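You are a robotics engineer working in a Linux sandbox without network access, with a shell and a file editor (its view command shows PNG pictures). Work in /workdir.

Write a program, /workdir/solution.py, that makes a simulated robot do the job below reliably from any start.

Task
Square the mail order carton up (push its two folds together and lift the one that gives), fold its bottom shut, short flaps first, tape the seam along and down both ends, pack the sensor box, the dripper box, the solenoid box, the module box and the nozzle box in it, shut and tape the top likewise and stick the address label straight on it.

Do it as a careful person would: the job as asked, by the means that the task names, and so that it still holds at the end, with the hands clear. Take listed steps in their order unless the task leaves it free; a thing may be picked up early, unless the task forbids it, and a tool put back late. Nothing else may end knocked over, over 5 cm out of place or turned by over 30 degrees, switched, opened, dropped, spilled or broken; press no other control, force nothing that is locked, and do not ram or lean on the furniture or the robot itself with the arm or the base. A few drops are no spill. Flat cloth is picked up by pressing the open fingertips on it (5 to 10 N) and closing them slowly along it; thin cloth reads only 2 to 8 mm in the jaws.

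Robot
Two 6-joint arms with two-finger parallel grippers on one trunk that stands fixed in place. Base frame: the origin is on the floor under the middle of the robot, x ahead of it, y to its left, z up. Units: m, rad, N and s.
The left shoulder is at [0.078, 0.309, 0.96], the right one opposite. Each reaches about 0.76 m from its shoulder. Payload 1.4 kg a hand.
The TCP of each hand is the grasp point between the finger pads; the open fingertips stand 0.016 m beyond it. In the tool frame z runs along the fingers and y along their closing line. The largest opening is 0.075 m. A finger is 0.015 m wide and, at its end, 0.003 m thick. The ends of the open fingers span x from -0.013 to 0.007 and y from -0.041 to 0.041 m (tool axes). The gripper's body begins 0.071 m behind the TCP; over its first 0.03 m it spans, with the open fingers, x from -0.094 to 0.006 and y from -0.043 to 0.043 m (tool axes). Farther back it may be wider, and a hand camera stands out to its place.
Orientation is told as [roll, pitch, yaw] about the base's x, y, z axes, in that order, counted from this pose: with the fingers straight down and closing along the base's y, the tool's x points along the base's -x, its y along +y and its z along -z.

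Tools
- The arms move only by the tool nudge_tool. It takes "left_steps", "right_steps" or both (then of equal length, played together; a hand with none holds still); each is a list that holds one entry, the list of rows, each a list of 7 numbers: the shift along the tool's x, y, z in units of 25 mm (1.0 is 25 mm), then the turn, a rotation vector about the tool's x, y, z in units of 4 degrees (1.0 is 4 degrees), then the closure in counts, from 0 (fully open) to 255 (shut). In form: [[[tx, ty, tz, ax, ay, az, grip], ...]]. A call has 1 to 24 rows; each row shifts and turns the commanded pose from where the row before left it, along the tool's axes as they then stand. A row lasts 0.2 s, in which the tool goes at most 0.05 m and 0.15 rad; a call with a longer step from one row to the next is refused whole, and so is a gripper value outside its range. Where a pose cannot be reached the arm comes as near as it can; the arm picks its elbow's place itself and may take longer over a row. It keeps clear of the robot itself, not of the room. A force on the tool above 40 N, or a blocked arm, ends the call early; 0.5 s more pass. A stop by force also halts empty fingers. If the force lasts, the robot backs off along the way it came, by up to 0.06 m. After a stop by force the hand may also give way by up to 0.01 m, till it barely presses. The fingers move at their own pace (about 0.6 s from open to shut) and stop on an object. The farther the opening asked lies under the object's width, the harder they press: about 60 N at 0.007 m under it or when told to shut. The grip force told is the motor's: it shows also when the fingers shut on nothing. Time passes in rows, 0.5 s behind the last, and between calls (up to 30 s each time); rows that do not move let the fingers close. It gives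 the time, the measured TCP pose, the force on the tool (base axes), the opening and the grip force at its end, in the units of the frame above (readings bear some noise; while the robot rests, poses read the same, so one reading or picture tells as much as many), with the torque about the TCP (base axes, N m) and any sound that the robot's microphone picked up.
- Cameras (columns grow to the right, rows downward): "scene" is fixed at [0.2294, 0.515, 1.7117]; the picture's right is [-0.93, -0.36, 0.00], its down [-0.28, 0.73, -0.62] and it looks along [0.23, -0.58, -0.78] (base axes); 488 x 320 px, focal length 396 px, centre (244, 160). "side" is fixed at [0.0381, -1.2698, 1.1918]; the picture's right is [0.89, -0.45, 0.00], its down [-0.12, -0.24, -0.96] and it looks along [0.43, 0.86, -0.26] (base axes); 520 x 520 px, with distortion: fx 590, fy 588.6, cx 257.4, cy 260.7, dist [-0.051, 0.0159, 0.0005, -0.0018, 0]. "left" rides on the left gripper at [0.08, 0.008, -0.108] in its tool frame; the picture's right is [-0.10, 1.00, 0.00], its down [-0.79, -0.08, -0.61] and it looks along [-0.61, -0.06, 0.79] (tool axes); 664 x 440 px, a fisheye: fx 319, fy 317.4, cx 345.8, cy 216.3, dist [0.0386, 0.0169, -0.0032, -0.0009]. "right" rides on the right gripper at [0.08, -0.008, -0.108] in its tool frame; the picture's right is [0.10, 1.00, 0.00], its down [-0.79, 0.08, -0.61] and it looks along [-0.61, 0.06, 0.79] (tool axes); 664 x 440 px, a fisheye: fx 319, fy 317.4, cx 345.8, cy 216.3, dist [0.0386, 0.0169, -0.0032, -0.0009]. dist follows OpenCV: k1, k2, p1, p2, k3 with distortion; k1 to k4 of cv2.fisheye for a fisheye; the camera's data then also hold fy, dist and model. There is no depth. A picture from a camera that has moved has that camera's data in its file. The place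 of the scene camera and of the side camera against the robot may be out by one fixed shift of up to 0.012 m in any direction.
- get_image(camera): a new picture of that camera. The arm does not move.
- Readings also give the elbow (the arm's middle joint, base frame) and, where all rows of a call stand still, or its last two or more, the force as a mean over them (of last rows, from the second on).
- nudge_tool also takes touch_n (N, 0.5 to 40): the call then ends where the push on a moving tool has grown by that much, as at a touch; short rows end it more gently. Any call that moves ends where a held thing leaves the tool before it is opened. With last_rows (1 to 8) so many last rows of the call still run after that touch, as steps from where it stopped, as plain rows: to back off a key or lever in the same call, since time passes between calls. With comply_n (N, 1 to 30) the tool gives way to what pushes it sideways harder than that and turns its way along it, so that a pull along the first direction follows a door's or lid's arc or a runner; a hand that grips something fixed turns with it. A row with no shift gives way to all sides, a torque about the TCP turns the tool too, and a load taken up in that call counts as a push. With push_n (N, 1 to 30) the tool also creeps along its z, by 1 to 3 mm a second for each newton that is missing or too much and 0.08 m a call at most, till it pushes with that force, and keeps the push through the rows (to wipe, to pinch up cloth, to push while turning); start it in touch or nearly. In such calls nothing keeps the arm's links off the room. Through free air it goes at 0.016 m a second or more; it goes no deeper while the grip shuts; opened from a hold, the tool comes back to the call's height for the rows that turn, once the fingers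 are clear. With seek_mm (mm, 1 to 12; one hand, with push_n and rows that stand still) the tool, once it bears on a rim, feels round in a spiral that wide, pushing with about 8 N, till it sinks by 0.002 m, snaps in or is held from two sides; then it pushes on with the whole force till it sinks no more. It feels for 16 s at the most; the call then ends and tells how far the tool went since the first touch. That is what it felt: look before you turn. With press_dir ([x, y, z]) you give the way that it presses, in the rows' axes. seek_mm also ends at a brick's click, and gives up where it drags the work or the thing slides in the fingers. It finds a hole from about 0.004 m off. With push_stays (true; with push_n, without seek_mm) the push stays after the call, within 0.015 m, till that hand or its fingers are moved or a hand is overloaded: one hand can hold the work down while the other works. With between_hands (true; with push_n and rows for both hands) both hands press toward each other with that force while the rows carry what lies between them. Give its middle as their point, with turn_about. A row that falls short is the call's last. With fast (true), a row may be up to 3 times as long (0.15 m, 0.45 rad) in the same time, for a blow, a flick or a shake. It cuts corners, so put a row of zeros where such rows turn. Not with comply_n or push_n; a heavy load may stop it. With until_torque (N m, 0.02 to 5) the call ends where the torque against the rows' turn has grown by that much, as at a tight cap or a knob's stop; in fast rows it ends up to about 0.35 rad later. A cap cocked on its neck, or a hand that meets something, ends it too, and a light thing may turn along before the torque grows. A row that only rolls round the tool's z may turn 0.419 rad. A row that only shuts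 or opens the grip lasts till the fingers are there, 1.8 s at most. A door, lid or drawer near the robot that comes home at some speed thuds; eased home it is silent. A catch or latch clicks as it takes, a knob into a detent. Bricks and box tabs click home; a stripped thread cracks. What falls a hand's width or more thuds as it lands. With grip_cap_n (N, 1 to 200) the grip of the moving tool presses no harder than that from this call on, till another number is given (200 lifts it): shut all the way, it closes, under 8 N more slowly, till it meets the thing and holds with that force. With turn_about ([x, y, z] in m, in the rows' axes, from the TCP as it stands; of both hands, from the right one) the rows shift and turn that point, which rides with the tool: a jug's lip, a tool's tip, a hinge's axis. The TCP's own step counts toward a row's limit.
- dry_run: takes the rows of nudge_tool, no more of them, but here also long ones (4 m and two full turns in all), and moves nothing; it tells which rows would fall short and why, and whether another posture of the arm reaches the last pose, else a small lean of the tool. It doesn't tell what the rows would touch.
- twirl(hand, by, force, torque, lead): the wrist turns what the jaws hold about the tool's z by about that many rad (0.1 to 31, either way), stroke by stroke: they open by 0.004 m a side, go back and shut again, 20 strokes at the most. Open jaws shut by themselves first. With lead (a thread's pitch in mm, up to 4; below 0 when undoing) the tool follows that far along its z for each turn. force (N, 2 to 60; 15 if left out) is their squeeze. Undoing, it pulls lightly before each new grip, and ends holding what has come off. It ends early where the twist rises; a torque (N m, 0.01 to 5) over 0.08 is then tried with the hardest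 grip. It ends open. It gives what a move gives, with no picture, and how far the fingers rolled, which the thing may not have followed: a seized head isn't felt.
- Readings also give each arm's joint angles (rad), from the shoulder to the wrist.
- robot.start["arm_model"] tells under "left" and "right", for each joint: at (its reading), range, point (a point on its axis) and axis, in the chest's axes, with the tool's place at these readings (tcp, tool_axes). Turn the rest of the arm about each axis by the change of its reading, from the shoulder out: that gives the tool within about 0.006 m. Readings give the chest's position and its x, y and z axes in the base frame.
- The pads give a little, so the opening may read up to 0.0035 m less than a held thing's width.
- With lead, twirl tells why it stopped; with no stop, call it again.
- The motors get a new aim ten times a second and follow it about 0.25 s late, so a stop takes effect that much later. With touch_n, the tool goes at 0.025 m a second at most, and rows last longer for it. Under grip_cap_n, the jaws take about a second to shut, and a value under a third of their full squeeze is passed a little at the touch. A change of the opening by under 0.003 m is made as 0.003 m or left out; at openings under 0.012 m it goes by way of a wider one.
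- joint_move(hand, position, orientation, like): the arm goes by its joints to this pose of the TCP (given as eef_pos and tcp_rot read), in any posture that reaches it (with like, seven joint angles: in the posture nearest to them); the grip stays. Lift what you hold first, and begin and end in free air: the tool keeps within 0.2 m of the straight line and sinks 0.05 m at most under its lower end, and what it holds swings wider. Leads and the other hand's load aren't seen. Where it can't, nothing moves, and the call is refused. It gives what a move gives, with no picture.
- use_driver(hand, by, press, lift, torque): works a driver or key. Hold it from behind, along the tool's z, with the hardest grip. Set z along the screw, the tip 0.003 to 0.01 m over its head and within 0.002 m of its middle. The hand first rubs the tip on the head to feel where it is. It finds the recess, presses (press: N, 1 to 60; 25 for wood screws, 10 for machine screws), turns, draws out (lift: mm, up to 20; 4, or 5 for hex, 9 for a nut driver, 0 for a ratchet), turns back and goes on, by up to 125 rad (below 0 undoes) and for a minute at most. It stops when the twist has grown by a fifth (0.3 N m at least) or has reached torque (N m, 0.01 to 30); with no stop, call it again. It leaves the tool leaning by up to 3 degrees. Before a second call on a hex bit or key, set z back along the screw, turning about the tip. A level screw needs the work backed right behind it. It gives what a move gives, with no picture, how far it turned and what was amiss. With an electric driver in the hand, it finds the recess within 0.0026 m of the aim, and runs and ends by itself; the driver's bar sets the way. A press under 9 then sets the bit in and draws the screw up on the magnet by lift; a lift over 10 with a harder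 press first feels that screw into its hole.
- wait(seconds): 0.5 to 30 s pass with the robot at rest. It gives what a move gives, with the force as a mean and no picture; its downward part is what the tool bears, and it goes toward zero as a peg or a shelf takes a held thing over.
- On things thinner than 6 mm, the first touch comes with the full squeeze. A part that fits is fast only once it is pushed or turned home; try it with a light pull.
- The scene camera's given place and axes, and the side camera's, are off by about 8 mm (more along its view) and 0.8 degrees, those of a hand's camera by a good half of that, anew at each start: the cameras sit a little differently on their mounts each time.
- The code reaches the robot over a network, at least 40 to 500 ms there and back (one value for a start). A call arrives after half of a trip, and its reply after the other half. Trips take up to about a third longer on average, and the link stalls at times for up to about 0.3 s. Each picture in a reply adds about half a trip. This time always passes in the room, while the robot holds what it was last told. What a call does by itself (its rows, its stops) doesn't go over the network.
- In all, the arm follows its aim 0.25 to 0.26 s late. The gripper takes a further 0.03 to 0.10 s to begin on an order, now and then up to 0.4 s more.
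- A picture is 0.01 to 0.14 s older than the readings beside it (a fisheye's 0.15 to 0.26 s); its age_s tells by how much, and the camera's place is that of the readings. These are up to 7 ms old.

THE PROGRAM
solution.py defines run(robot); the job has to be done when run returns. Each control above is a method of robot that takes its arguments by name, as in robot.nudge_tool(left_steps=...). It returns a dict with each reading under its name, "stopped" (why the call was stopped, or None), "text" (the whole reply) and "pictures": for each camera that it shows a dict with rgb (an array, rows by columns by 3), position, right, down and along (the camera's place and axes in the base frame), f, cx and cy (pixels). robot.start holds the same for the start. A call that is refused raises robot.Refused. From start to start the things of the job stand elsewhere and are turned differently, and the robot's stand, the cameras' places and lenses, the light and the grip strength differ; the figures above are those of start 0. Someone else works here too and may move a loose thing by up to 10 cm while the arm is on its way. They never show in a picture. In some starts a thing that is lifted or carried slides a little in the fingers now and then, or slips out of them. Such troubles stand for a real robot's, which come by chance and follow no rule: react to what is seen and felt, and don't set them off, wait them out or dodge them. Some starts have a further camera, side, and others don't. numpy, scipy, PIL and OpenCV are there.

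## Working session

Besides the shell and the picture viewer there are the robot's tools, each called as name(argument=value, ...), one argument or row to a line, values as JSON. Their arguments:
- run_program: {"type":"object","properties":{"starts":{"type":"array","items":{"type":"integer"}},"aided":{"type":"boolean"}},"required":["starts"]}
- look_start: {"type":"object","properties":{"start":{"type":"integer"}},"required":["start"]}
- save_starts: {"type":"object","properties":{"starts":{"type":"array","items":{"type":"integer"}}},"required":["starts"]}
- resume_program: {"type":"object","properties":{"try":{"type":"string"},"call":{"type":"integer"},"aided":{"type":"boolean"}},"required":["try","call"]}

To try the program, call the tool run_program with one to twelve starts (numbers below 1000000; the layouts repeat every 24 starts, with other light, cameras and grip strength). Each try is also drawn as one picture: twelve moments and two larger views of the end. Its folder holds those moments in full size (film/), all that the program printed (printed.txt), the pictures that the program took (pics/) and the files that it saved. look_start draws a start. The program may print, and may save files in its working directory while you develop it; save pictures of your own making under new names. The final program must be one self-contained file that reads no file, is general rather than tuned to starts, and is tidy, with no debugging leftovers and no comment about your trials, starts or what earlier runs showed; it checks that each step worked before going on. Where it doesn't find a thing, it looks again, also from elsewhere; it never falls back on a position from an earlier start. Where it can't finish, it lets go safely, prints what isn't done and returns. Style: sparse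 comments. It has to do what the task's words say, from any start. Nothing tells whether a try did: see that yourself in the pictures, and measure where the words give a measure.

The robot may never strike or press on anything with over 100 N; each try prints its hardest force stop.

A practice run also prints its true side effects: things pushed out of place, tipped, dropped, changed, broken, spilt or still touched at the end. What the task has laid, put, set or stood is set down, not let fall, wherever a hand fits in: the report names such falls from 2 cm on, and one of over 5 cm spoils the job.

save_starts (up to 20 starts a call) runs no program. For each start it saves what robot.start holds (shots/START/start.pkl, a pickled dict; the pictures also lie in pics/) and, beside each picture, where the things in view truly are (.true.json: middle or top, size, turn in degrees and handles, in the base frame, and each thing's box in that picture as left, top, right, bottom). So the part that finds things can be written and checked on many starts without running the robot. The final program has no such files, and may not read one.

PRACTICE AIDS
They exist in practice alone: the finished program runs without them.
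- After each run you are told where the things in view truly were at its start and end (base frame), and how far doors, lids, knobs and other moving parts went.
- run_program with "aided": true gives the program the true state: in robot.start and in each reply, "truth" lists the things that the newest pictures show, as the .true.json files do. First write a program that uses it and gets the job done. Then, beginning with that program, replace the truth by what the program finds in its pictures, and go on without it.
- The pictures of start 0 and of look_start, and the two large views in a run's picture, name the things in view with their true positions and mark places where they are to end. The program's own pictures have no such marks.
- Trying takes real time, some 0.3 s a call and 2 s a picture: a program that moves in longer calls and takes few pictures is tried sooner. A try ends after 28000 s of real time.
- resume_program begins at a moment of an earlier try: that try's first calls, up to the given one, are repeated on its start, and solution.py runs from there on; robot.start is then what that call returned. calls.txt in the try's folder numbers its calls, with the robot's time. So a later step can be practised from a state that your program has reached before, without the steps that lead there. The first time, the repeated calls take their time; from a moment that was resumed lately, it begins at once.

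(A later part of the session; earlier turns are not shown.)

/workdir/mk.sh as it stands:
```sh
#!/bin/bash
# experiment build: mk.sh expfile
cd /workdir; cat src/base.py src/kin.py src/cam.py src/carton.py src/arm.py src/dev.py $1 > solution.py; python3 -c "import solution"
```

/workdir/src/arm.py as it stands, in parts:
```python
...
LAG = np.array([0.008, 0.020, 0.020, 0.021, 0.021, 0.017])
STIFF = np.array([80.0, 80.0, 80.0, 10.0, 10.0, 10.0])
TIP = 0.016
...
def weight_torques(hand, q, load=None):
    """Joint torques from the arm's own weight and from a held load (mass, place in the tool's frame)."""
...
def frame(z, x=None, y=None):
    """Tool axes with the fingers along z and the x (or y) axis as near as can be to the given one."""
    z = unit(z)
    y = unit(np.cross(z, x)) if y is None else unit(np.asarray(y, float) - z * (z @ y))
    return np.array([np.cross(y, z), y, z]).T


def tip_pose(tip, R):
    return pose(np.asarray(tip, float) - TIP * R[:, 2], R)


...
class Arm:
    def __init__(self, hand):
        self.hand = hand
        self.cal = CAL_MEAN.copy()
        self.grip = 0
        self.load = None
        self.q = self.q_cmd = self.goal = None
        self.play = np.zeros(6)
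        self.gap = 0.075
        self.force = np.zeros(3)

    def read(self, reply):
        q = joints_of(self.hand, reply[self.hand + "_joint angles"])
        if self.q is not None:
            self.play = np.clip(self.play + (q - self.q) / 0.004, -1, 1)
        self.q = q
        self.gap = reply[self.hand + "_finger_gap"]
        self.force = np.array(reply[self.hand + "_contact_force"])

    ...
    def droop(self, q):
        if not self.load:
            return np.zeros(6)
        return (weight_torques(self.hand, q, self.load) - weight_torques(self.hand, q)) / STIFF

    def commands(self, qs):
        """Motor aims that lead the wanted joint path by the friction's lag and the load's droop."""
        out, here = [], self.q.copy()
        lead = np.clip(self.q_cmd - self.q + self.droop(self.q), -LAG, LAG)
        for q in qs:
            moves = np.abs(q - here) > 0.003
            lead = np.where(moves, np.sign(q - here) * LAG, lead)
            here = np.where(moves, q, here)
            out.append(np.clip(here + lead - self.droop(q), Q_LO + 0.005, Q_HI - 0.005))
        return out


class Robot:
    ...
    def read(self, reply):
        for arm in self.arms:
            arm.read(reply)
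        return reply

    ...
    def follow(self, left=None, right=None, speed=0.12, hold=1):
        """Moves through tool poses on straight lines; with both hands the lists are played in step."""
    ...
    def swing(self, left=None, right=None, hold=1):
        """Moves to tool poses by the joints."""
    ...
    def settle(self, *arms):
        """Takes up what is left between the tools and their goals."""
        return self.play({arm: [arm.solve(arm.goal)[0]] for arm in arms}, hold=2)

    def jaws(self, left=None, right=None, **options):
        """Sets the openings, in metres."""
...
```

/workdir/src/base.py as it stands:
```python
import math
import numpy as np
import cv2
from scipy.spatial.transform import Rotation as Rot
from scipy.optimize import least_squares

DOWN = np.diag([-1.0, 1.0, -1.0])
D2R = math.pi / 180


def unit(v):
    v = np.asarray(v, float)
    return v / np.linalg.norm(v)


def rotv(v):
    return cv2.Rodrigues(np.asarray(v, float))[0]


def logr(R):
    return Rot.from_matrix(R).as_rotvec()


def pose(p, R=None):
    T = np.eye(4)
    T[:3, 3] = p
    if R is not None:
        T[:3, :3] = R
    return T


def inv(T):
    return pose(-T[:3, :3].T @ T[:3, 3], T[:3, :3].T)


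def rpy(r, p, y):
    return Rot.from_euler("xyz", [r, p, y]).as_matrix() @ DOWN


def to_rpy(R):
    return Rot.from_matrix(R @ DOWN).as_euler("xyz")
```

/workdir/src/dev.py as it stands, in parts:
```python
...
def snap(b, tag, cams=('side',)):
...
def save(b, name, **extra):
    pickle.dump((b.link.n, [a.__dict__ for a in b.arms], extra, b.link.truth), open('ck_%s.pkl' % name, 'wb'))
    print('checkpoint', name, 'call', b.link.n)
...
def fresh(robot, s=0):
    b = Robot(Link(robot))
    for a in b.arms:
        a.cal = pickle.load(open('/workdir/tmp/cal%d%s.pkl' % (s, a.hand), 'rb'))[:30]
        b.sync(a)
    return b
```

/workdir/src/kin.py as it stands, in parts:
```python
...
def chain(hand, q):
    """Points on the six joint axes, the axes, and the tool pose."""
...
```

run_program(
  starts=[0],
)

```text
start 0: the program ran to its end; ended at 139 s after 72 calls; force stops 0; side effects: none; picture: runs/006_start0/film.png
truly, at the start (base frame, m): mail order carton middle [0.53, -0.195, 0.742], turned -90.0 degrees; sensor box middle [0.725, -0.097, 0.76], turned -152.0 degrees; mail order carton inside top [0.485, -0.195, 0.828], turned -90.0 degrees; dripper box middle [0.408, 0.034, 0.757], turned 169.0 degrees; solenoid box middle [0.668, 0.163, 0.76], turned 23.0 degrees; module box middle [0.424, 0.176, 0.756], turned -95.0 degrees; nozzle box middle [0.62, -0.018, 0.755], turned 13.0 degrees; address label middle [0.705, 0.045, 0.815], turned -90.0 degrees; mail order carton front bottom flap middle [0.436, -0.195, 0.742], turned to 0.0 degrees (shut 90.0, open 0.0); mail order carton left bottom flap middle [0.44, -0.16, 0.749], turned to 0.0 degrees (shut 90.0, open 0.0); mail order carton back bottom flap middle [0.436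, -0.365, 0.752], turned to 0.0 degrees (shut 90.0, open 0.0); mail order carton left wall middle [0.53, -0.16, 0.749], turned to 2.0 degrees (shut 90.0, open 0.0); mail order carton right bottom flap middle [0.44, -0.4, 0.745], turned to -0.0 degrees (shut 90.0, open 0.0); mail order carton back wall middle [0.53, -0.365, 0.752], turned to 178.0 degrees (shut 90.0, open 0.0); mail order carton right wall middle [0.53, -0.4, 0.745], turned to 2.0 degrees (shut 90.0, open 0.0); mail order carton left top flap middle [0.62, -0.16, 0.749], turned to 0.0 degrees (shut 90.0, open 0.0)
truly, at the end (base frame, m): mail order carton middle [0.571, -0.175, 0.742], turned -70.0 degrees; sensor box middle [0.733, -0.093, 0.76], turned -159.0 degrees; mail order carton inside top [0.529, -0.19, 0.829], turned -70.0 degrees; dripper box middle [0.408, 0.034, 0.757], turned 169.0 degrees; solenoid box middle [0.668, 0.163, 0.76], turned 23.0 degrees; module box middle [0.424, 0.176, 0.756], turned -95.0 degrees; nozzle box middle [0.619, -0.012, 0.755], turned 20.0 degrees; address label middle [0.705, 0.045, 0.815], turned -90.0 degrees; mail order carton back bottom flap middle [0.539, -0.366, 0.751], turned to 0.4 degrees (shut 90.0, open 0.0); mail order carton right bottom flap middle [0.555, -0.398, 0.745], turned to -0.1 degrees (shut 90.0, open 0.0); mail order carton front bottom flap middle [0.483, -0.206, 0.742], turned to 0.0 degrees (shut 90.0, open 0.0); mail order carton back wall middle [0.628, -0.335, 0.752], turned to 178.0 degrees (shut 90.0, open 0.0); mail order carton right wall middle [0.64, -0.368, 0.745], turned to 2.0 degrees (shut 90.0, open 0.0); mail order carton left bottom flap middle [0.474, -0.172, 0.749], turned to 0.1 degrees (shut 90.0, open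 0.0); mail order carton left wall middle [0.559, -0.142, 0.749], turned to 2.0 degrees (shut 90.0, open 0.0); mail order carton back top flap middle [0.716, -0.303, 0.752], turned to 0.0 degrees (shut 90.0, open 0.0)
truly, parts that move: mail order carton front bottom flap turns from 90 (shut) to 0 (open) degrees: 0 at the start, 0 to 0 on the way, 0 at the end; mail order carton left bottom flap turns from 90 (shut) to 0 (open) degrees: 0 at the start, 0 to 0.1 on the way, 0.1 at the end; mail order carton back bottom flap turns from 90 (shut) to 0 (open) degrees: 0 at the start, 0 to 0.5 on the way, 0.4 at the end; mail order carton left wall turns from 90 (shut) to 0 (open) degrees: 2 at the start, 2 to 2 on the way, 2 at the end; mail order carton right bottom flap turns from 90 (shut) to 0 (open) degrees: -0 at the start, -0.1 to -0 on the way, -0.1 at the end; mail order carton back wall turns from 90 (shut) to 0 (open) degrees: 178 at the start, 178 to 178 on the way, 178 at the end; mail order carton right wall turns from 90 (shut) to 0 (open) degrees: 2 at the start, 2 to 2 on the way, 2 at the end; mail order carton left top flap turns from 90 (shut) to 0 (open) degrees: 0 at the start, 0 to 0 on the way, 0 at the end
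y 0 dir [-0.003  0.001  1.   ] h 16.2 F [ 2.3 -0.3  6.5]
y -10 dir [0.171 0.    0.985] h 17.0 F [-0.5  0.3  7.2]
y -20 dir [0.337 0.002 0.942] h 16.4 F [-1.6 -0.2  8.9]
y -30 dir [ 0.504 -0.001  0.864] h 15.9 F [-3.  -0.2 10.8]
y -40 dir [0.674 0.001 0.739] h 14.2 F [-2.8  0.2  9.1]
y -50 dir [0.802 0.005 0.597] h 13.2 F [-1.  -0.3  7.6]
y -60 dir [0.877 0.001 0.481] h 11.2 F [-8.  -1.3 22.2]
y 10 dir [-0.184  0.016  0.983] h 16.2 F [-1.5 -0.9  8.2]
y 20 dir [-0.358  0.003  0.934] h 17.2 F [-1.3 -2.   6.4]
y 30 dir [-0.536  0.001  0.844] h 15.9 F [-2.7 -1.6  8.5]
y 40 dir [-0.648  0.007  0.762] h 16.8 F [-3.2 -0.3 13.3]
y 50 dir [-0.808 -0.     0.589] h 39.3 F [-12.1   2.2  20.2]
y 60 dir [-0.921  0.039  0.389] h 60.0 F [-14.    1.2  26.1]
x 10 dir [-0.006  0.16   0.987] h 15.2 F [-1.9  1.   8.6]
x 20 dir [-0.01   0.35   0.937] h 14.4 F [-2.1  0.1  6.8]
x 30 dir [-0.011  0.527  0.85 ] h 12.7 F [-2.  -0.2  6.9]
x 40 dir [-0.005  0.67   0.742] h 10.5 F [-0.1 -1.1  7.5]
x 50 dir [0.001 0.792 0.61 ] h 9.3 F [-2.9 -0.8  5.1]
x 60 dir [0.001 0.882 0.471] h 6.8 F [-1.8 -1.9  6.3]
out of reach right [ 0.06  0.8   1.08 -3.14  0.08 -1.53] -0.031
out of reach right [ 0.06  0.87  1.07 -3.18  0.08 -1.53] -0.074
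out of reach right [ 0.06  0.93  1.05 -3.22  0.08 -1.53] -0.114
out of reach right [ 0.06  0.99  1.02 -3.26  0.08 -1.53] -0.151
out of reach right [ 0.06  1.04  1.   -3.29  0.08 -1.53] -0.183
out of reach right [ 0.06  1.1   0.97 -3.32  0.08 -1.53] -0.212
x 70 dir [-0.047  0.929  0.367] h 1.8 F [-1.6  0.3 18.2]
out of reach right [ 0.06  0.99  1.02 -3.26  0.08 -1.53] -0.152
out of reach right [ 0.06  0.87  1.07 -3.18  0.08 -1.53] -0.077
x -20 dir [-0.013 -0.356  0.934] h 14.5 F [-1.7  0.   8.6]
x -40 dir [-0.011 -0.672  0.74 ] h 11.3 F [-1.5 -0.2  6.6]
```

```bash
cd /workdir; python3 - <<'EOF'
s=open('src/arm.py').read()
s=s.replace('''        if not self.load:
            return np.zeros(6)
        return (weight_torques(self.hand, q, self.load) - weight_torques(self.hand, q)) / STIFF
''','''        """How far the joints give under the held load and the push that the tool is to exert."""
        tau = np.zeros(6)
        if self.load:
            tau += weight_torques(self.hand, q, self.load) - weight_torques(self.hand, q)
        if self.push is not None:
            pts, axes, T = chain(self.hand, q)
            tau -= np.cross(axes, T[:3, 3] + T[:3, :3] @ self.point - pts) @ self.push
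        return tau / STIFF
''')
s=s.replace('''        self.load = None
''','''        self.load = self.push = None
        self.point = np.array([0, 0, TIP])
''',1)
s=s.replace("lead = np.clip(self.q_cmd - self.q + self.droop(self.q), -LAG, LAG)","lead = self.lead")
s=s.replace("""Q_HI - 0.005))
        return out""","""Q_HI - 0.005))
        self.lead = lead
        return out""")
s=s.replace("        self.play = np.zeros(6)\n","        self.play, self.lead = np.zeros(6), np.zeros(6)\n")
s=s.replace("here = np.where(moves, q, here)\n            out.append(np.clip(here + lead","here = np.where(moves, q, here)\n            out.append(np.clip(q + lead")
open('src/arm.py','w').write(s)
EOF
cat > exp3.py <<'EOF'
def run(robot):
    b=fresh(robot); L,R=b.arms
    c=np.array([0.53,-0.195,0.7435])
    def RL(t): return frame([0.7,-math.tan(t*D2R)*0.8,-0.8],y=[0,1,0])
    def RR(t): return frame([0.0,math.tan(t*D2R),-1],x=[0,1,0])
    lt=c+[0,0.124,-0.003]
    b.jaws(left=0.0,right=0.05)
    b.swing(left=tip_pose(lt+[0,0.01,0.09],RL(22)),right=tip_pose(c+[0,-0.315,0.09],RR(10)))
    b.follow(left=tip_pose(lt+[0,0.004,0],RL(22)),right=tip_pose(c+[0,-0.31,0.002],RR(10)),speed=0.08)
    rt=c+[0,-0.294,0.001]
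    b.follow(left=tip_pose(lt,RL(22)),right=tip_pose(rt,RR(10)),speed=0.04)
    snap(b,'a1',('side',))
    save(b,'down')
    for F in (5,10,15,20,25):
        L.push=np.array([0,-F,-2.0]); R.push=np.array([0,F,0.0])
        b.settle(L,R); snap(b,'F%d'%F)
    for tl,tr,dz in ((22,10,0.008),(22,5,0.008),(22,0,0.008),(22,15,0.008),(16,15,0.008),(16,10,0.008),(16,5,0.008),(28,5,0.008),(28,10,0.008)):
        b.follow(left=tip_pose(lt,RL(tl)),right=tip_pose(rt+[0,0,dz],RR(tr)),speed=0.02)
        snap(b,'t%d_%d'%(tl,tr))
        if b.link.truth['carton right wall']['now']>10: break
    snap(b,'e',('left','right'))
EOF
./mk.sh exp3.py
```

```text
(no output)
```

run_program(
  starts=[0],
  aided=true,
)

```text
start 0: the program ran to its end; ended at 44 s after 40 calls; force stops 1, the hardest at 40 N; side effects: order carton is still touched; order carton right is still touched; order carton left is still touched; picture: runs/007_start0/film.png
truly, at the start (base frame, m): mail order carton middle [0.53, -0.195, 0.742], turned -90.0 degrees; sensor box middle [0.725, -0.097, 0.76], turned -152.0 degrees; mail order carton inside top [0.485, -0.195, 0.828], turned -90.0 degrees; dripper box middle [0.408, 0.034, 0.757], turned 169.0 degrees; solenoid box middle [0.668, 0.163, 0.76], turned 23.0 degrees; module box middle [0.424, 0.176, 0.756], turned -95.0 degrees; nozzle box middle [0.62, -0.018, 0.755], turned 13.0 degrees; address label middle [0.705, 0.045, 0.815], turned -90.0 degrees; mail order carton front bottom flap middle [0.436, -0.195, 0.742], turned to 0.0 degrees (shut 90.0, open 0.0); mail order carton left bottom flap middle [0.44, -0.16, 0.749], turned to 0.0 degrees (shut 90.0, open 0.0); mail order carton back bottom flap middle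 [0.436, -0.365, 0.752], turned to 0.0 degrees (shut 90.0, open 0.0); mail order carton left wall middle [0.53, -0.16, 0.749], turned to 2.0 degrees (shut 90.0, open 0.0); mail order carton right bottom flap middle [0.44, -0.4, 0.745], turned to -0.0 degrees (shut 90.0, open 0.0); mail order carton back wall middle [0.53, -0.365, 0.752], turned to 178.0 degrees (shut 90.0, open 0.0); mail order carton right wall middle [0.53, -0.4, 0.745], turned to 2.0 degrees (shut 90.0, open 0.0); mail order carton left top flap middle [0.62, -0.16, 0.749], turned to 0.0 degrees (shut 90.0, open 0.0)
truly, at the end (base frame, m): mail order carton middle [0.543, -0.197, 0.744], turned -86.0 degrees; sensor box middle [0.725, -0.097, 0.76], turned -152.0 degrees; mail order carton inside top [0.499, -0.201, 0.831], turned -86.0 degrees; dripper box middle [0.408, 0.034, 0.757], turned 169.0 degrees; solenoid box middle [0.668, 0.163, 0.76], turned 23.0 degrees; module box middle [0.424, 0.176, 0.756], turned -95.0 degrees; nozzle box middle [0.62, -0.018, 0.755], turned 13.0 degrees; address label middle [0.705, 0.045, 0.815], turned -90.0 degrees; mail order carton left wall middle [0.54, -0.162, 0.751], turned to 2.0 degrees (shut 90.0, open 0.0); red tape gun middle [0.57, -0.615, 0.769], turned 6.0 degrees; mail order carton left bottom flap middle [0.45, -0.168, 0.753], turned to -1.0 degrees (shut 90.0, open 0.0); mail order carton right bottom flap middle [0.467, -0.408, 0.746], turned to 1.2 degrees (shut 90.0, open 0.0); mail order carton back wall middle [0.555, -0.366, 0.752], turned to 178.0 degrees (shut 90.0, open 0.0); mail order carton left top flap middle [0.63, -0.155, 0.751], turned to -1.3 degrees (shut 90.0, open 0.0); mail order carton front bottom flap middle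 [0.449, -0.203, 0.746], turned to 1.2 degrees (shut 90.0, open 0.0); mail order carton back bottom flap middle [0.461, -0.373, 0.754], turned to -1.0 degrees (shut 90.0, open 0.0)
truly, parts that move: mail order carton front bottom flap turns from 90 (shut) to 0 (open) degrees: 0 at the start, 0 to 1.3 on the way, 1.2 at the end; mail order carton left bottom flap turns from 90 (shut) to 0 (open) degrees: 0 at the start, -1 to 0 on the way, -1 at the end; mail order carton back bottom flap turns from 90 (shut) to 0 (open) degrees: 0 at the start, -1 to 0 on the way, -1 at the end; mail order carton left wall turns from 90 (shut) to 0 (open) degrees: 2 at the start, 2 to 2 on the way, 2 at the end; mail order carton right bottom flap turns from 90 (shut) to 0 (open) degrees: -0 at the start, -0 to 1.3 on the way, 1.2 at the end; mail order carton back wall turns from 90 (shut) to 0 (open) degrees: 178 at the start, 178 to 178 on the way, 178 at the end; mail order carton right wall turns from 90 (shut) to 0 (open) degrees: 2 at the start, 2 to 2 on the way, 2 at the end; mail order carton left top flap turns from 90 (shut) to 0 (open) degrees: 0 at the start, -1.9 to 0 on the way, -1.3 at the end
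. ] deg [ -3.2 -13.5   4.4] F [ -1.8 -17.3   1.8] gap 0.0501
out of reach right [-0.53  1.5  -1.32 -0.08 -0.18  1.04] -0.181
out of reach right [-0.52  1.5  -1.32 -0.09 -0.17  1.05] -0.163
out of reach right [-0.52  1.5  -1.32 -0.09 -0.16  1.05] -0.146
out of reach right [-0.52  1.5  -1.32 -0.1  -0.15  1.06] -0.128
out of reach right [-0.51  1.49 -1.32 -0.1  -0.14  1.06] -0.111
out of reach right [-0.51  1.49 -1.32 -0.11 -0.12  1.07] -0.094
[32] t16_10 [0.543, -0.197, 0.743] -86.0 1 wall 2 bot [1.2, 1.2, -1.0, -1.0] top [nan, 1.1, nan, -1.1]
      l err mm [  0.8 -14.3   9.8] deg [-3.6 -0.7 -1.5] F [-5.4 29.6  3. ] gap 0.0
      r err mm [35.3  3.  -1.5] deg [ -0.6 -12.    4.6] F [ -0.9 -21.9  -1.6] gap 0.0501
out of reach right [-0.5   1.49 -1.32 -0.12 -0.11  1.07] -0.077
out of reach right [-0.5   1.49 -1.32 -0.12 -0.1   1.08] -0.06
out of reach right [-0.5   1.48 -1.32 -0.13 -0.09  1.08] -0.043
out of reach right [-0.49  1.48 -1.32 -0.13 -0.07  1.09] -0.026
out of reach right [-0.49  1.42 -1.19 -0.2  -0.06  1.09] -0.01
[34] t16_5 [0.541, -0.197, 0.744] -87.0 3 wall 2 bot [1.2, 1.2, -1.0, -1.0] top [nan, 1.1, nan, -1.8]
      l err mm [  1.1 -13.1   9.3] deg [-3.4 -0.7 -1.3] F [-5.5 28.5  4. ] gap 0.0
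      r err mm [23.8  6.4  2. ] deg [ 1.6 -7.3  4.2] F [  3.6 -25.8   0.1] gap 0.0501
[36] t28_5 [0.54, -0.197, 0.747] -87.0 3 wall 2 bot [1.2, 1.2, -1.0, -1.0] top [nan, 1.2, nan, -1.9]
      l err mm [ -1.1 -14.9   8.2] deg [-1.8 -0.7 -0.8] F [ 4.8 18.8  3.2] gap 0.0
      r err mm [23.8  5.6  6.9] deg [ 1.4 -7.2  4. ] F [ -7.9 -17.7   0.8] gap 0.0501
out of reach right [-0.49  1.42 -1.19 -0.2  -0.06  1.09] -0.01
out of reach right [-0.49  1.48 -1.32 -0.13 -0.07  1.09] -0.026
out of reach right [-0.5   1.48 -1.32 -0.13 -0.09  1.08] -0.043
out of reach right [-0.5   1.49 -1.32 -0.12 -0.1   1.08] -0.06
out of reach right [-0.5   1.49 -1.32 -0.12 -0.11  1.07] -0.077
out of reach right [-0.51  1.49 -1.32 -0.11 -0.12  1.07] -0.094
[38] t28_10 [0.543, -0.197, 0.744] -86.0 1 wall 2 bot [1.2, 1.2, -1.0, -1.0] top [nan, 1.3, nan, -1.3]
      l err mm [ -0.8 -14.    8. ] deg [-1.7 -0.7 -0.8] F [ 4.4 16.7  3.3] gap 0.0
      r err mm [33.4  5.8 -2.7] deg [-2.8 -9.9  5.1] F [ -5.6 -16.9   1.1] gap 0.0503
[40] e [0.543, -0.197, 0.744] -86.0 1 wall 2 bot [1.2, 1.2, -1.0, -1.0] top [nan, 1.3, nan, -1.3]
      l err mm [ -0.8 -14.    8. ] deg [-1.7 -0.7 -0.8] F [ 4.4 16.7  3.3] gap 0.0
      r err mm [33.4  5.8 -2.7] deg [-2.8 -9.9  5.1] F [ -5.6 -16.9   1.1] gap 0.0503
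```

```bash
cd /workdir; cat > last.sh <<'EOF'
#!/bin/bash
ls -d /workdir/runs/*/ | sort | tail -${1:-1}
EOF
chmod +x last.sh; R=$(./last.sh); cut -c1-110 $R/printed.txt
```

```text
out of reach right [-0.54  1.37 -1.32  0.01 -0.12  1.04] -0.296
out of reach right [-0.54  1.4  -1.32 -0.01 -0.12  1.04] -0.263
out of reach right [-0.54  1.42 -1.32 -0.04 -0.12  1.04] -0.235
out of reach right [-0.54  1.45 -1.32 -0.07 -0.12  1.04] -0.21
out of reach right [-0.54  1.48 -1.32 -0.09 -0.12  1.04] -0.189
out of reach right [-0.53  1.51 -1.32 -0.12 -0.12  1.04] -0.172
stopped: stopped in row 7 (left hand): the force on the tool passed its limit at 40 N (the readings are from a
out of reach right [-0.52  1.51 -1.32 -0.12 -0.12  1.06] -0.129
out of reach right [-0.51  1.51 -1.32 -0.13 -0.12  1.07] -0.088
[10] a1 [0.532, -0.191, 0.743] -91.0 1 wall 2 bot [0.0, -0.0, 0.0, 0.0] top [nan, -0.0, nan, 0.0]
      l err mm [2.4 3.6 5.2] deg [ 0.6 -0.3  0.6] F [-5.7  5.7  3.4] gap 0.0
      r err mm [-11.4  -0.3   3.7] deg [ 0.4  0.4 -0.5] F [ 1.3 -3.8  5.4] gap 0.0498
checkpoint down call 10
[12] F5 [0.532, -0.191, 0.743] -91.0 1 wall 2 bot [0.0, -0.0, 0.0, 0.0] top [nan, -0.0, nan, 0.0]
      l err mm [1.5 1.4 4.7] deg [ 0.4 -0.3  0.3] F [-6.6 11.6  5.4] gap 0.0
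      r err mm [-8.9  2.1  4.4] deg [ 0.3  0.5 -0.7] F [-5.9 -2.9  3. ] gap 0.0499
[14] F10 [0.532, -0.19, 0.743] -91.0 1 wall 2 bot [0.0, -0.0, 0.0, 0.0] top [nan, -0.0, nan, 0.0]
      l err mm [ 1.9 -0.7  6.3] deg [ 0.1 -0.5  0.2] F [ 1.1 10.7  4. ] gap 0.0
      r err mm [-10.    4.6   3.9] deg [ 0.5  0.8 -0.4] F [ -0.5 -10.8   6.5] gap 0.0498
[16] F15 [0.533, -0.191, 0.743] -90.0 1 wall 2 bot [0.0, -0.0, 0.0, 0.0] top [nan, -0.0, nan, 0.0]
      l err mm [ 2.1 -1.9  6.8] deg [-0.2 -0.5  0. ] F [-1.8 15.4  6.1] gap 0.0
      r err mm [1.2 5.2 3.5] deg [-0.1 -1.6  0.1] F [-6.1 -9.2  5.2] gap 0.0499
[18] F20 [0.535, -0.19, 0.743] -90.0 1 wall 2 bot [0.0, -0.0, 0.0, 0.0] top [nan, -0.0, nan, 0.0]
      l err mm [ 1.1 -4.2  7.3] deg [-0.5 -0.4 -0.4] F [-1.  19.3  4.6] gap 0.0
      r err mm [10.   6.2  2.3] deg [ 0.3 -4.1  0.7] F [ -2.1 -13.8   5.6] gap 0.0499
[20] F25 [0.535, -0.191, 0.743] -90.0 1 wall 2 bot [0.0, -0.0, 0.0, 0.0] top [nan, -0.0, nan, 0.0]
      l err mm [ 1.8 -7.2  9.4] deg [-0.9 -0.8 -0.5] F [-0.8 22.3  4.4] gap 0.0
      r err mm [12.   6.5  2.8] deg [ 0.3 -4.5  0.6] F [ -3.1 -18.8   8.4] gap 0.0499
out of reach right [-0.51  1.5  -1.32 -0.12 -0.12  1.07] -0.091
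out of reach right [-0.51  1.49 -1.32 -0.11 -0.12  1.07] -0.094
[22] t22_10 [0.539, -0.194, 0.744] -89.0 1 wall 2 bot [0.7, 0.6, -0.2, -0.3] top [nan, -0.0, nan, 0.0]
      l err mm [ 3.8 -9.4  9. ] deg [-1.6 -1.4 -0.5] F [ 0.6 20.2  2.8] gap 0.0
      r err mm [15.6  5.5 -1.4] deg [-0.2 -5.5  0.9] F [ -5.8 -16.8   0.3] gap 0.0499
out of reach right [-0.5   1.49 -1.32 -0.12 -0.11  1.07] -0.077
out of reach right [-0.5   1.49 -1.32 -0.12 -0.1   1.08] -0.06
out of reach right [-0.5   1.48 -1.32 -0.13 -0.09  1.08] -0.043
out of reach right [-0.49  1.48 -1.32 -0.13 -0.07  1.09] -0.026
out of reach right [-0.49  1.42 -1.19 -0.2  -0.06  1.09] -0.01
[24] t22_5 [0.539, -0.194, 0.743] -89.0 0 wall 2 bot [1.3, 1.3, -1.0, -1.0] top [nan, -0.0, nan, 0.0]
      l err mm [ 3.4 -9.7  8.3] deg [-1.7 -1.3 -0.6] F [-0.7 20.8  4.7] gap 0.0
      r err mm [14.4  8.3 -3.9] deg [ 3.2 -4.3  1.4] F [  3.2 -25.1  -0.6] gap 0.0499
[26] t22_0 [0.534, -0.194, 0.743] -91.0 1 wall 2 bot [1.3, 1.3, -1.0, -1.0] top [nan, 1.3, nan, -1.2]
      l err mm [ 3.4 -9.6  8.3] deg [-1.6 -1.3 -0.7] F [-1.  21.5  5.1] gap 0.0
      r err mm [-3.5  9.6 -5.2] deg [ 3.4  0.6 -0.5] F [  5.1 -27.2  -0.8] gap 0.0499
out of reach right [-0.49  1.45 -1.24 -0.17 -0.07  1.09] -0.016
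out of reach right [-0.49  1.48 -1.32 -0.13 -0.08  1.09] -0.034
out of reach right [-0.5   1.49 -1.32 -0.12 -0.09  1.08] -0.052
out of reach right [-0.5   1.49 -1.32 -0.12 -0.11  1.08] -0.07
out of reach right [-0.51  1.49 -1.32 -0.11 -0.12  1.07] -0.088
out of reach right [-0.51  1.49 -1.32 -0.11 -0.13  1.06] -0.106
out of reach right [-0.52  1.5  -1.32 -0.1  -0.15  1.06] -0.124
out of reach right [-0.52  1.5  -1.32 -0.09 -0.16  1.05] -0.143
out of reach right [-0.52  1.5  -1.32 -0.09 -0.17  1.05] -0.161
out of reach right [-0.53  1.5  -1.32 -0.08 -0.18  1.04] -0.18
out of reach right [-0.53  1.51 -1.32 -0.08 -0.2   1.04] -0.198
[28] t22_15 [0.545, -0.195, 0.743] -86.0 1 wall 2 bot [1.2, 1.2, -1.0, -1.0] top [nan, 1.1, nan, -1.1]
      l err mm [  3.  -10.7   8.5] deg [-2.  -1.2 -1. ] F [ 0.1 20.7  2.6] gap 0.0
      r err mm [34.1  8.3 -2.7] deg [ -3.  -13.3   4.5] F [  0.2 -18.2   3.7] gap 0.0499
out of reach right [-0.53  1.51 -1.32 -0.08 -0.2   1.04] -0.198
out of reach right [-0.53  1.51 -1.32 -0.08 -0.2   1.04] -0.198
out of reach right [-0.53  1.51 -1.32 -0.08 -0.2   1.04] -0.198
out of reach right [-0.53  1.51 -1.32 -0.08 -0.2   1.04] -0.198
out of reach right [-0.53  1.51 -1.32 -0.08 -0.2   1.04] -0.198
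out of reach right [-0.53  1.51 -1.32 -0.08 -0.2   1.04] -0.198
[30] t16_15 [0.544, -0.196, 0.743] -86.0 1 wall 2 bot [1.2, 1.2, -1.0, -1.0] top [nan, 1.1, nan, -1.1]
      l err mm [  1.2 -13.    8.9] deg [-3.8 -0.5 -1.6] F [-5.9 31.   3.3] gap 0.0
      r err mm [35.   6.5 -2. ] deg [ -3.2 -13.5   4.4] F [ -1.8 -17.3   1.8] gap 0.0501
out of reach right [-0.53  1.5  -1.32 -0.08 -0.18  1.04] -0.181
out of reach right [-0.52  1.5  -1.32 -0.09 -0.17  1.05] -0.163
out of reach right [-0.52  1.5  -1.32 -0.09 -0.16  1.05] -0.146
out of reach right [-0.52  1.5  -1.32 -0.1  -0.15  1.06] -0.128
out of reach right [-0.51  1.49 -1.32 -0.1  -0.14  1.06] -0.111
out of reach right [-0.51  1.49 -1.32 -0.11 -0.12  1.07] -0.094
[32] t16_10 [0.543, -0.197, 0.743] -86.0 1 wall 2 bot [1.2, 1.2, -1.0, -1.0] top [nan, 1.1, nan, -1.1]
      l err mm [  0.8 -14.3   9.8] deg [-3.6 -0.7 -1.5] F [-5.4 29.6  3. ] gap 0.0
      r err mm [35.3  3.  -1.5] deg [ -0.6 -12.    4.6] F [ -0.9 -21.9  -1.6] gap 0.0501
out of reach right [-0.5   1.49 -1.32 -0.12 -0.11  1.07] -0.077
out of reach right [-0.5   1.49 -1.32 -0.12 -0.1   1.08] -0.06
out of reach right [-0.5   1.48 -1.32 -0.13 -0.09  1.08] -0.043
out of reach right [-0.49  1.48 -1.32 -0.13 -0.07  1.09] -0.026
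out of reach right [-0.49  1.42 -1.19 -0.2  -0.06  1.09] -0.01
[34] t16_5 [0.541, -0.197, 0.744] -87.0 3 wall 2 bot [1.2, 1.2, -1.0, -1.0] top [nan, 1.1, nan, -1.8]
      l err mm [  1.1 -13.1   9.3] deg [-3.4 -0.7 -1.3] F [-5.5 28.5  4. ] gap 0.0
      r err mm [23.8  6.4  2. ] deg [ 1.6 -7.3  4.2] F [  3.6 -25.8   0.1] gap 0.0501
[36] t28_5 [0.54, -0.197, 0.747] -87.0 3 wall 2 bot [1.2, 1.2, -1.0, -1.0] top [nan, 1.2, nan, -1.9]
      l err mm [ -1.1 -14.9   8.2] deg [-1.8 -0.7 -0.8] F [ 4.8 18.8  3.2] gap 0.0
      r err mm [23.8  5.6  6.9] deg [ 1.4 -7.2  4. ] F [ -7.9 -17.7   0.8] gap 0.0501
out of reach right [-0.49  1.42 -1.19 -0.2  -0.06  1.09] -0.01
out of reach right [-0.49  1.48 -1.32 -0.13 -0.07  1.09] -0.026
out of reach right [-0.5   1.48 -1.32 -0.13 -0.09  1.08] -0.043
out of reach right [-0.5   1.49 -1.32 -0.12 -0.1   1.08] -0.06
out of reach right [-0.5   1.49 -1.32 -0.12 -0.11  1.07] -0.077
out of reach right [-0.51  1.49 -1.32 -0.11 -0.12  1.07] -0.094
[38] t28_10 [0.543, -0.197, 0.744] -86.0 1 wall 2 bot [1.2, 1.2, -1.0, -1.0] top [nan, 1.3, nan, -1.3]
      l err mm [ -0.8 -14.    8. ] deg [-1.7 -0.7 -0.8] F [ 4.4 16.7  3.3] gap 0.0
      r err mm [33.4  5.8 -2.7] deg [-2.8 -9.9  5.1] F [ -5.6 -16.9   1.1] gap 0.0503
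[40] e [0.543, -0.197, 0.744] -86.0 1 wall 2 bot [1.2, 1.2, -1.0, -1.0] top [nan, 1.3, nan, -1.3]
      l err mm [ -0.8 -14.    8. ] deg [-1.7 -0.7 -0.8] F [ 4.4 16.7  3.3] gap 0.0
      r err mm [33.4  5.8 -2.7] deg [-2.8 -9.9  5.1] F [ -5.6 -16.9   1.1] gap 0.0503
```

```bash
cd /workdir && ls && wc -l src/*.py && cat mk.sh last.sh && cat src/base.py src/kin.py src/cam.py
```

```text
exp1.py
exp2.py
exp3.py
exp4.py
last.sh
mk.sh
mont.py
pics
runs
shots
solution.py
src
start0
tmp
  217 src/arm.py
   41 src/base.py
   59 src/cam.py
   87 src/carton.py
   48 src/dev.py
   74 src/kin.py
  526 total
#!/bin/bash
# experiment build: mk.sh expfile
cd /workdir; cat src/base.py src/kin.py src/cam.py src/carton.py src/arm.py src/dev.py $1 > solution.py; python3 -c "import solution"
#!/bin/bash
ls -d /workdir/runs/*/ | sort | tail -${1:-1}
import math
import numpy as np
import cv2
from scipy.spatial.transform import Rotation as Rot
from scipy.optimize import least_squares

DOWN = np.diag([-1.0, 1.0, -1.0])
D2R = math.pi / 180


def unit(v):
    v = np.asarray(v, float)
    return v / np.linalg.norm(v)


def rotv(v):
    return cv2.Rodrigues(np.asarray(v, float))[0]


def logr(R):
    return Rot.from_matrix(R).as_rotvec()


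def pose(p, R=None):
    T = np.eye(4)
    T[:3, 3] = p
    if R is not None:
        T[:3, :3] = R
    return T


def inv(T):
    return pose(-T[:3, :3].T @ T[:3, 3], T[:3, :3].T)


def rpy(r, p, y):
    return Rot.from_euler("xyz", [r, p, y]).as_matrix() @ DOWN


def to_rpy(R):
    return Rot.from_matrix(R @ DOWN).as_euler("xyz")


# ---------------------------------------------------------------- kinematics
SIDE = {"left": 1.0, "right": -1.0}
UPPER, FORE, FORE_UP, WRIST, HAND, HAND_OFF = 0.264, 0.245, 0.06, 0.074, 0.1663, 0.044
Q_LO = np.array([-2.5, -1.536, -1.30, -3.107, -1.536, -2.059])
Q_HI = np.array([2.5, 2.059, 1.484, -0.035, 1.536, 2.059])


def rx(a):
    c, s = math.cos(a), math.sin(a)
    return np.array([[1, 0, 0], [0, c, -s], [0, s, c]])


def ry(a):
    c, s = math.cos(a), math.sin(a)
    return np.array([[c, 0, s], [0, 1, 0], [-s, 0, c]])


def rz(a):
    c, s = math.cos(a), math.sin(a)
    return np.array([[c, -s, 0], [s, c, 0], [0, 0, 1]])


def joints_of(hand, angles):
    a, s = angles, -SIDE[hand]
    return np.array([s * a[0], a[1], a[3] - math.pi / 2, a[4] - math.pi / 2, s * (a[5] - math.pi / 2), s * a[6]])


def chain(hand, q):
    """Points on the six joint axes, the axes, and the tool pose."""
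    p0 = np.array([0.06, 0.3 * SIDE[hand], 0.96])
    R0 = rz(q[0])
    p1 = p0 + 0.02 * R0[:, 0]
    R1 = R0 @ ry(q[1])
    p2 = p1 + UPPER * R1[:, 2]
    R2 = R1 @ ry(q[2])
    p3 = p2 + FORE * R2[:, 0] + FORE_UP * R2[:, 2]
    R3 = R2 @ ry(q[3])
    p4 = p3 - WRIST * R3[:, 2]
    R = R3 @ rx(-q[4]) @ rz(-q[5]) @ DOWN
    n = R0[:, 1]
    return (np.array([p0, p1, p2, p3, p4, p4]), np.array([[0, 0, 1.0], n, n, n, -R3[:, 0], R[:, 2]]),
            pose(p4 + HAND * R[:, 2] + HAND_OFF * R[:, 0], R))


def fk(hand, q):
    return chain(hand, q)[2]


def jacobian(hand, q):
    pts, axes, T = chain(hand, q)
    return np.vstack([np.cross(axes, T[:3, 3] - pts).T, axes.T])


def ik(hand, T):
    """Joint angles for a tool pose, and their margin to the arm's limits (below 0: out of reach)."""
    R = T[:3, :3]
    w = T[:3, 3] - HAND * R[:, 2] - HAND_OFF * R[:, 0] - [0.06, 0.3 * SIDE[hand], 0.96]
    q0 = math.atan2(w[1], w[0])
    M = rz(-q0) @ R @ DOWN
    tilt = math.atan2(M[0, 2], M[2, 2])
    q4 = math.asin(max(-1.0, min(1.0, M[1, 2])))
    q5 = -math.atan2(M[1, 0], M[1, 1])
    r = math.hypot(w[0], w[1]) - 0.02 + WRIST * math.sin(tilt)
    z = w[2] + WRIST * math.cos(tilt)
    fore, d = math.hypot(FORE, FORE_UP), math.hypot(r, z)
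    bend = math.acos(max(-1.0, min(1.0, (d * d - UPPER ** 2 - fore ** 2) / (2 * UPPER * fore))))
    q1 = math.atan2(r, z) - math.atan2(fore * math.sin(bend), UPPER + fore * math.cos(bend))
    q2 = bend - math.atan2(FORE, FORE_UP)
    q = np.array([q0, q1, q2, tilt - q1 - q2, q4, q5])
    slack = np.minimum(q - Q_LO, Q_HI - q)
    slack[2] = min(Q_HI[2] - q2, 10 * (UPPER + fore - 0.002 - d))
    return q, float(slack.min())


# ---------------------------------------------------------------- cameras
class View:
    """One picture with its camera model; T is the camera's pose (x right, y down, z along)."""

    def __init__(self, pic):
        self.rgb = pic["rgb"]
        self.h, self.w = self.rgb.shape[:2]
        self.f = np.array([pic["f"], pic.get("fy", pic["f"])], float)
        self.c = np.array([pic["cx"], pic["cy"]], float)
        self.model = pic.get("model")
        self.dist = np.array(pic.get("dist", [0] * 5), float)
        u, _, vt = np.linalg.svd(np.array([pic["right"], pic["down"], pic["along"]], float).T)
        self.T = pose(pic["position"], u @ vt)

    def _bend(self, th):
        k, t2 = self.dist, th * th
        return th * (1 + t2 * (k[0] + t2 * (k[1] + t2 * (k[2] + t2 * k[3]))))

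    def project(self, pts, T=None):
        T = self.T if T is None else T
        p = (np.asarray(pts, float) - T[:3, 3]) @ T[:3, :3]
        if self.model == "fisheye":
            r = np.hypot(p[..., 0], p[..., 1]) + 1e-12
            xy = p[..., :2] * (self._bend(np.minimum(np.arctan2(r, p[..., 2]), 1.7)) / r)[..., None]
        else:
            xy = p[..., :2] / np.maximum(p[..., 2:], 1e-3)
            r2 = np.minimum((xy ** 2).sum(-1, keepdims=True), 2.0)
            xy = xy * (1 + r2 * (self.dist[0] + r2 * self.dist[1]))
        return xy * self.f + self.c

    def rays(self, uv):
        xy = (np.asarray(uv, float) - self.c) / self.f
        if self.model == "fisheye":
            rd = np.linalg.norm(xy, axis=-1, keepdims=True) + 1e-12
            th = rd.copy()
            for _ in range(8):
                th = th * rd / self._bend(th)
            d = np.concatenate([xy / rd * np.sin(th), np.cos(th)], -1)
        else:
            und = xy
            for _ in range(5):
                r2 = (und ** 2).sum(-1, keepdims=True)
                und = xy / (1 + r2 * (self.dist[0] + r2 * self.dist[1]))
            d = np.concatenate([und, np.ones_like(und[..., :1])], -1)
            d /= np.linalg.norm(d, axis=-1, keepdims=True)
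        return d @ self.T[:3, :3].T

    def on_plane(self, uv, z):
        d = self.rays(uv)
        return self.T[:3, 3] + d * ((z - self.T[2, 3]) / np.minimum(d[..., 2:], -1e-3))

    def sample(self, img, uv, border=0):
        uv = np.asarray(uv, np.float32)
        flat = uv.reshape(-1, 2) if uv.ndim != 3 else None
        m = uv if flat is None else flat[None]
        out = cv2.remap(img, m[..., 0], m[..., 1], cv2.INTER_LINEAR, borderValue=(border,) * 3)
        return out if flat is None else out[0].reshape(uv.shape[:-1] + img.shape[2:])
```

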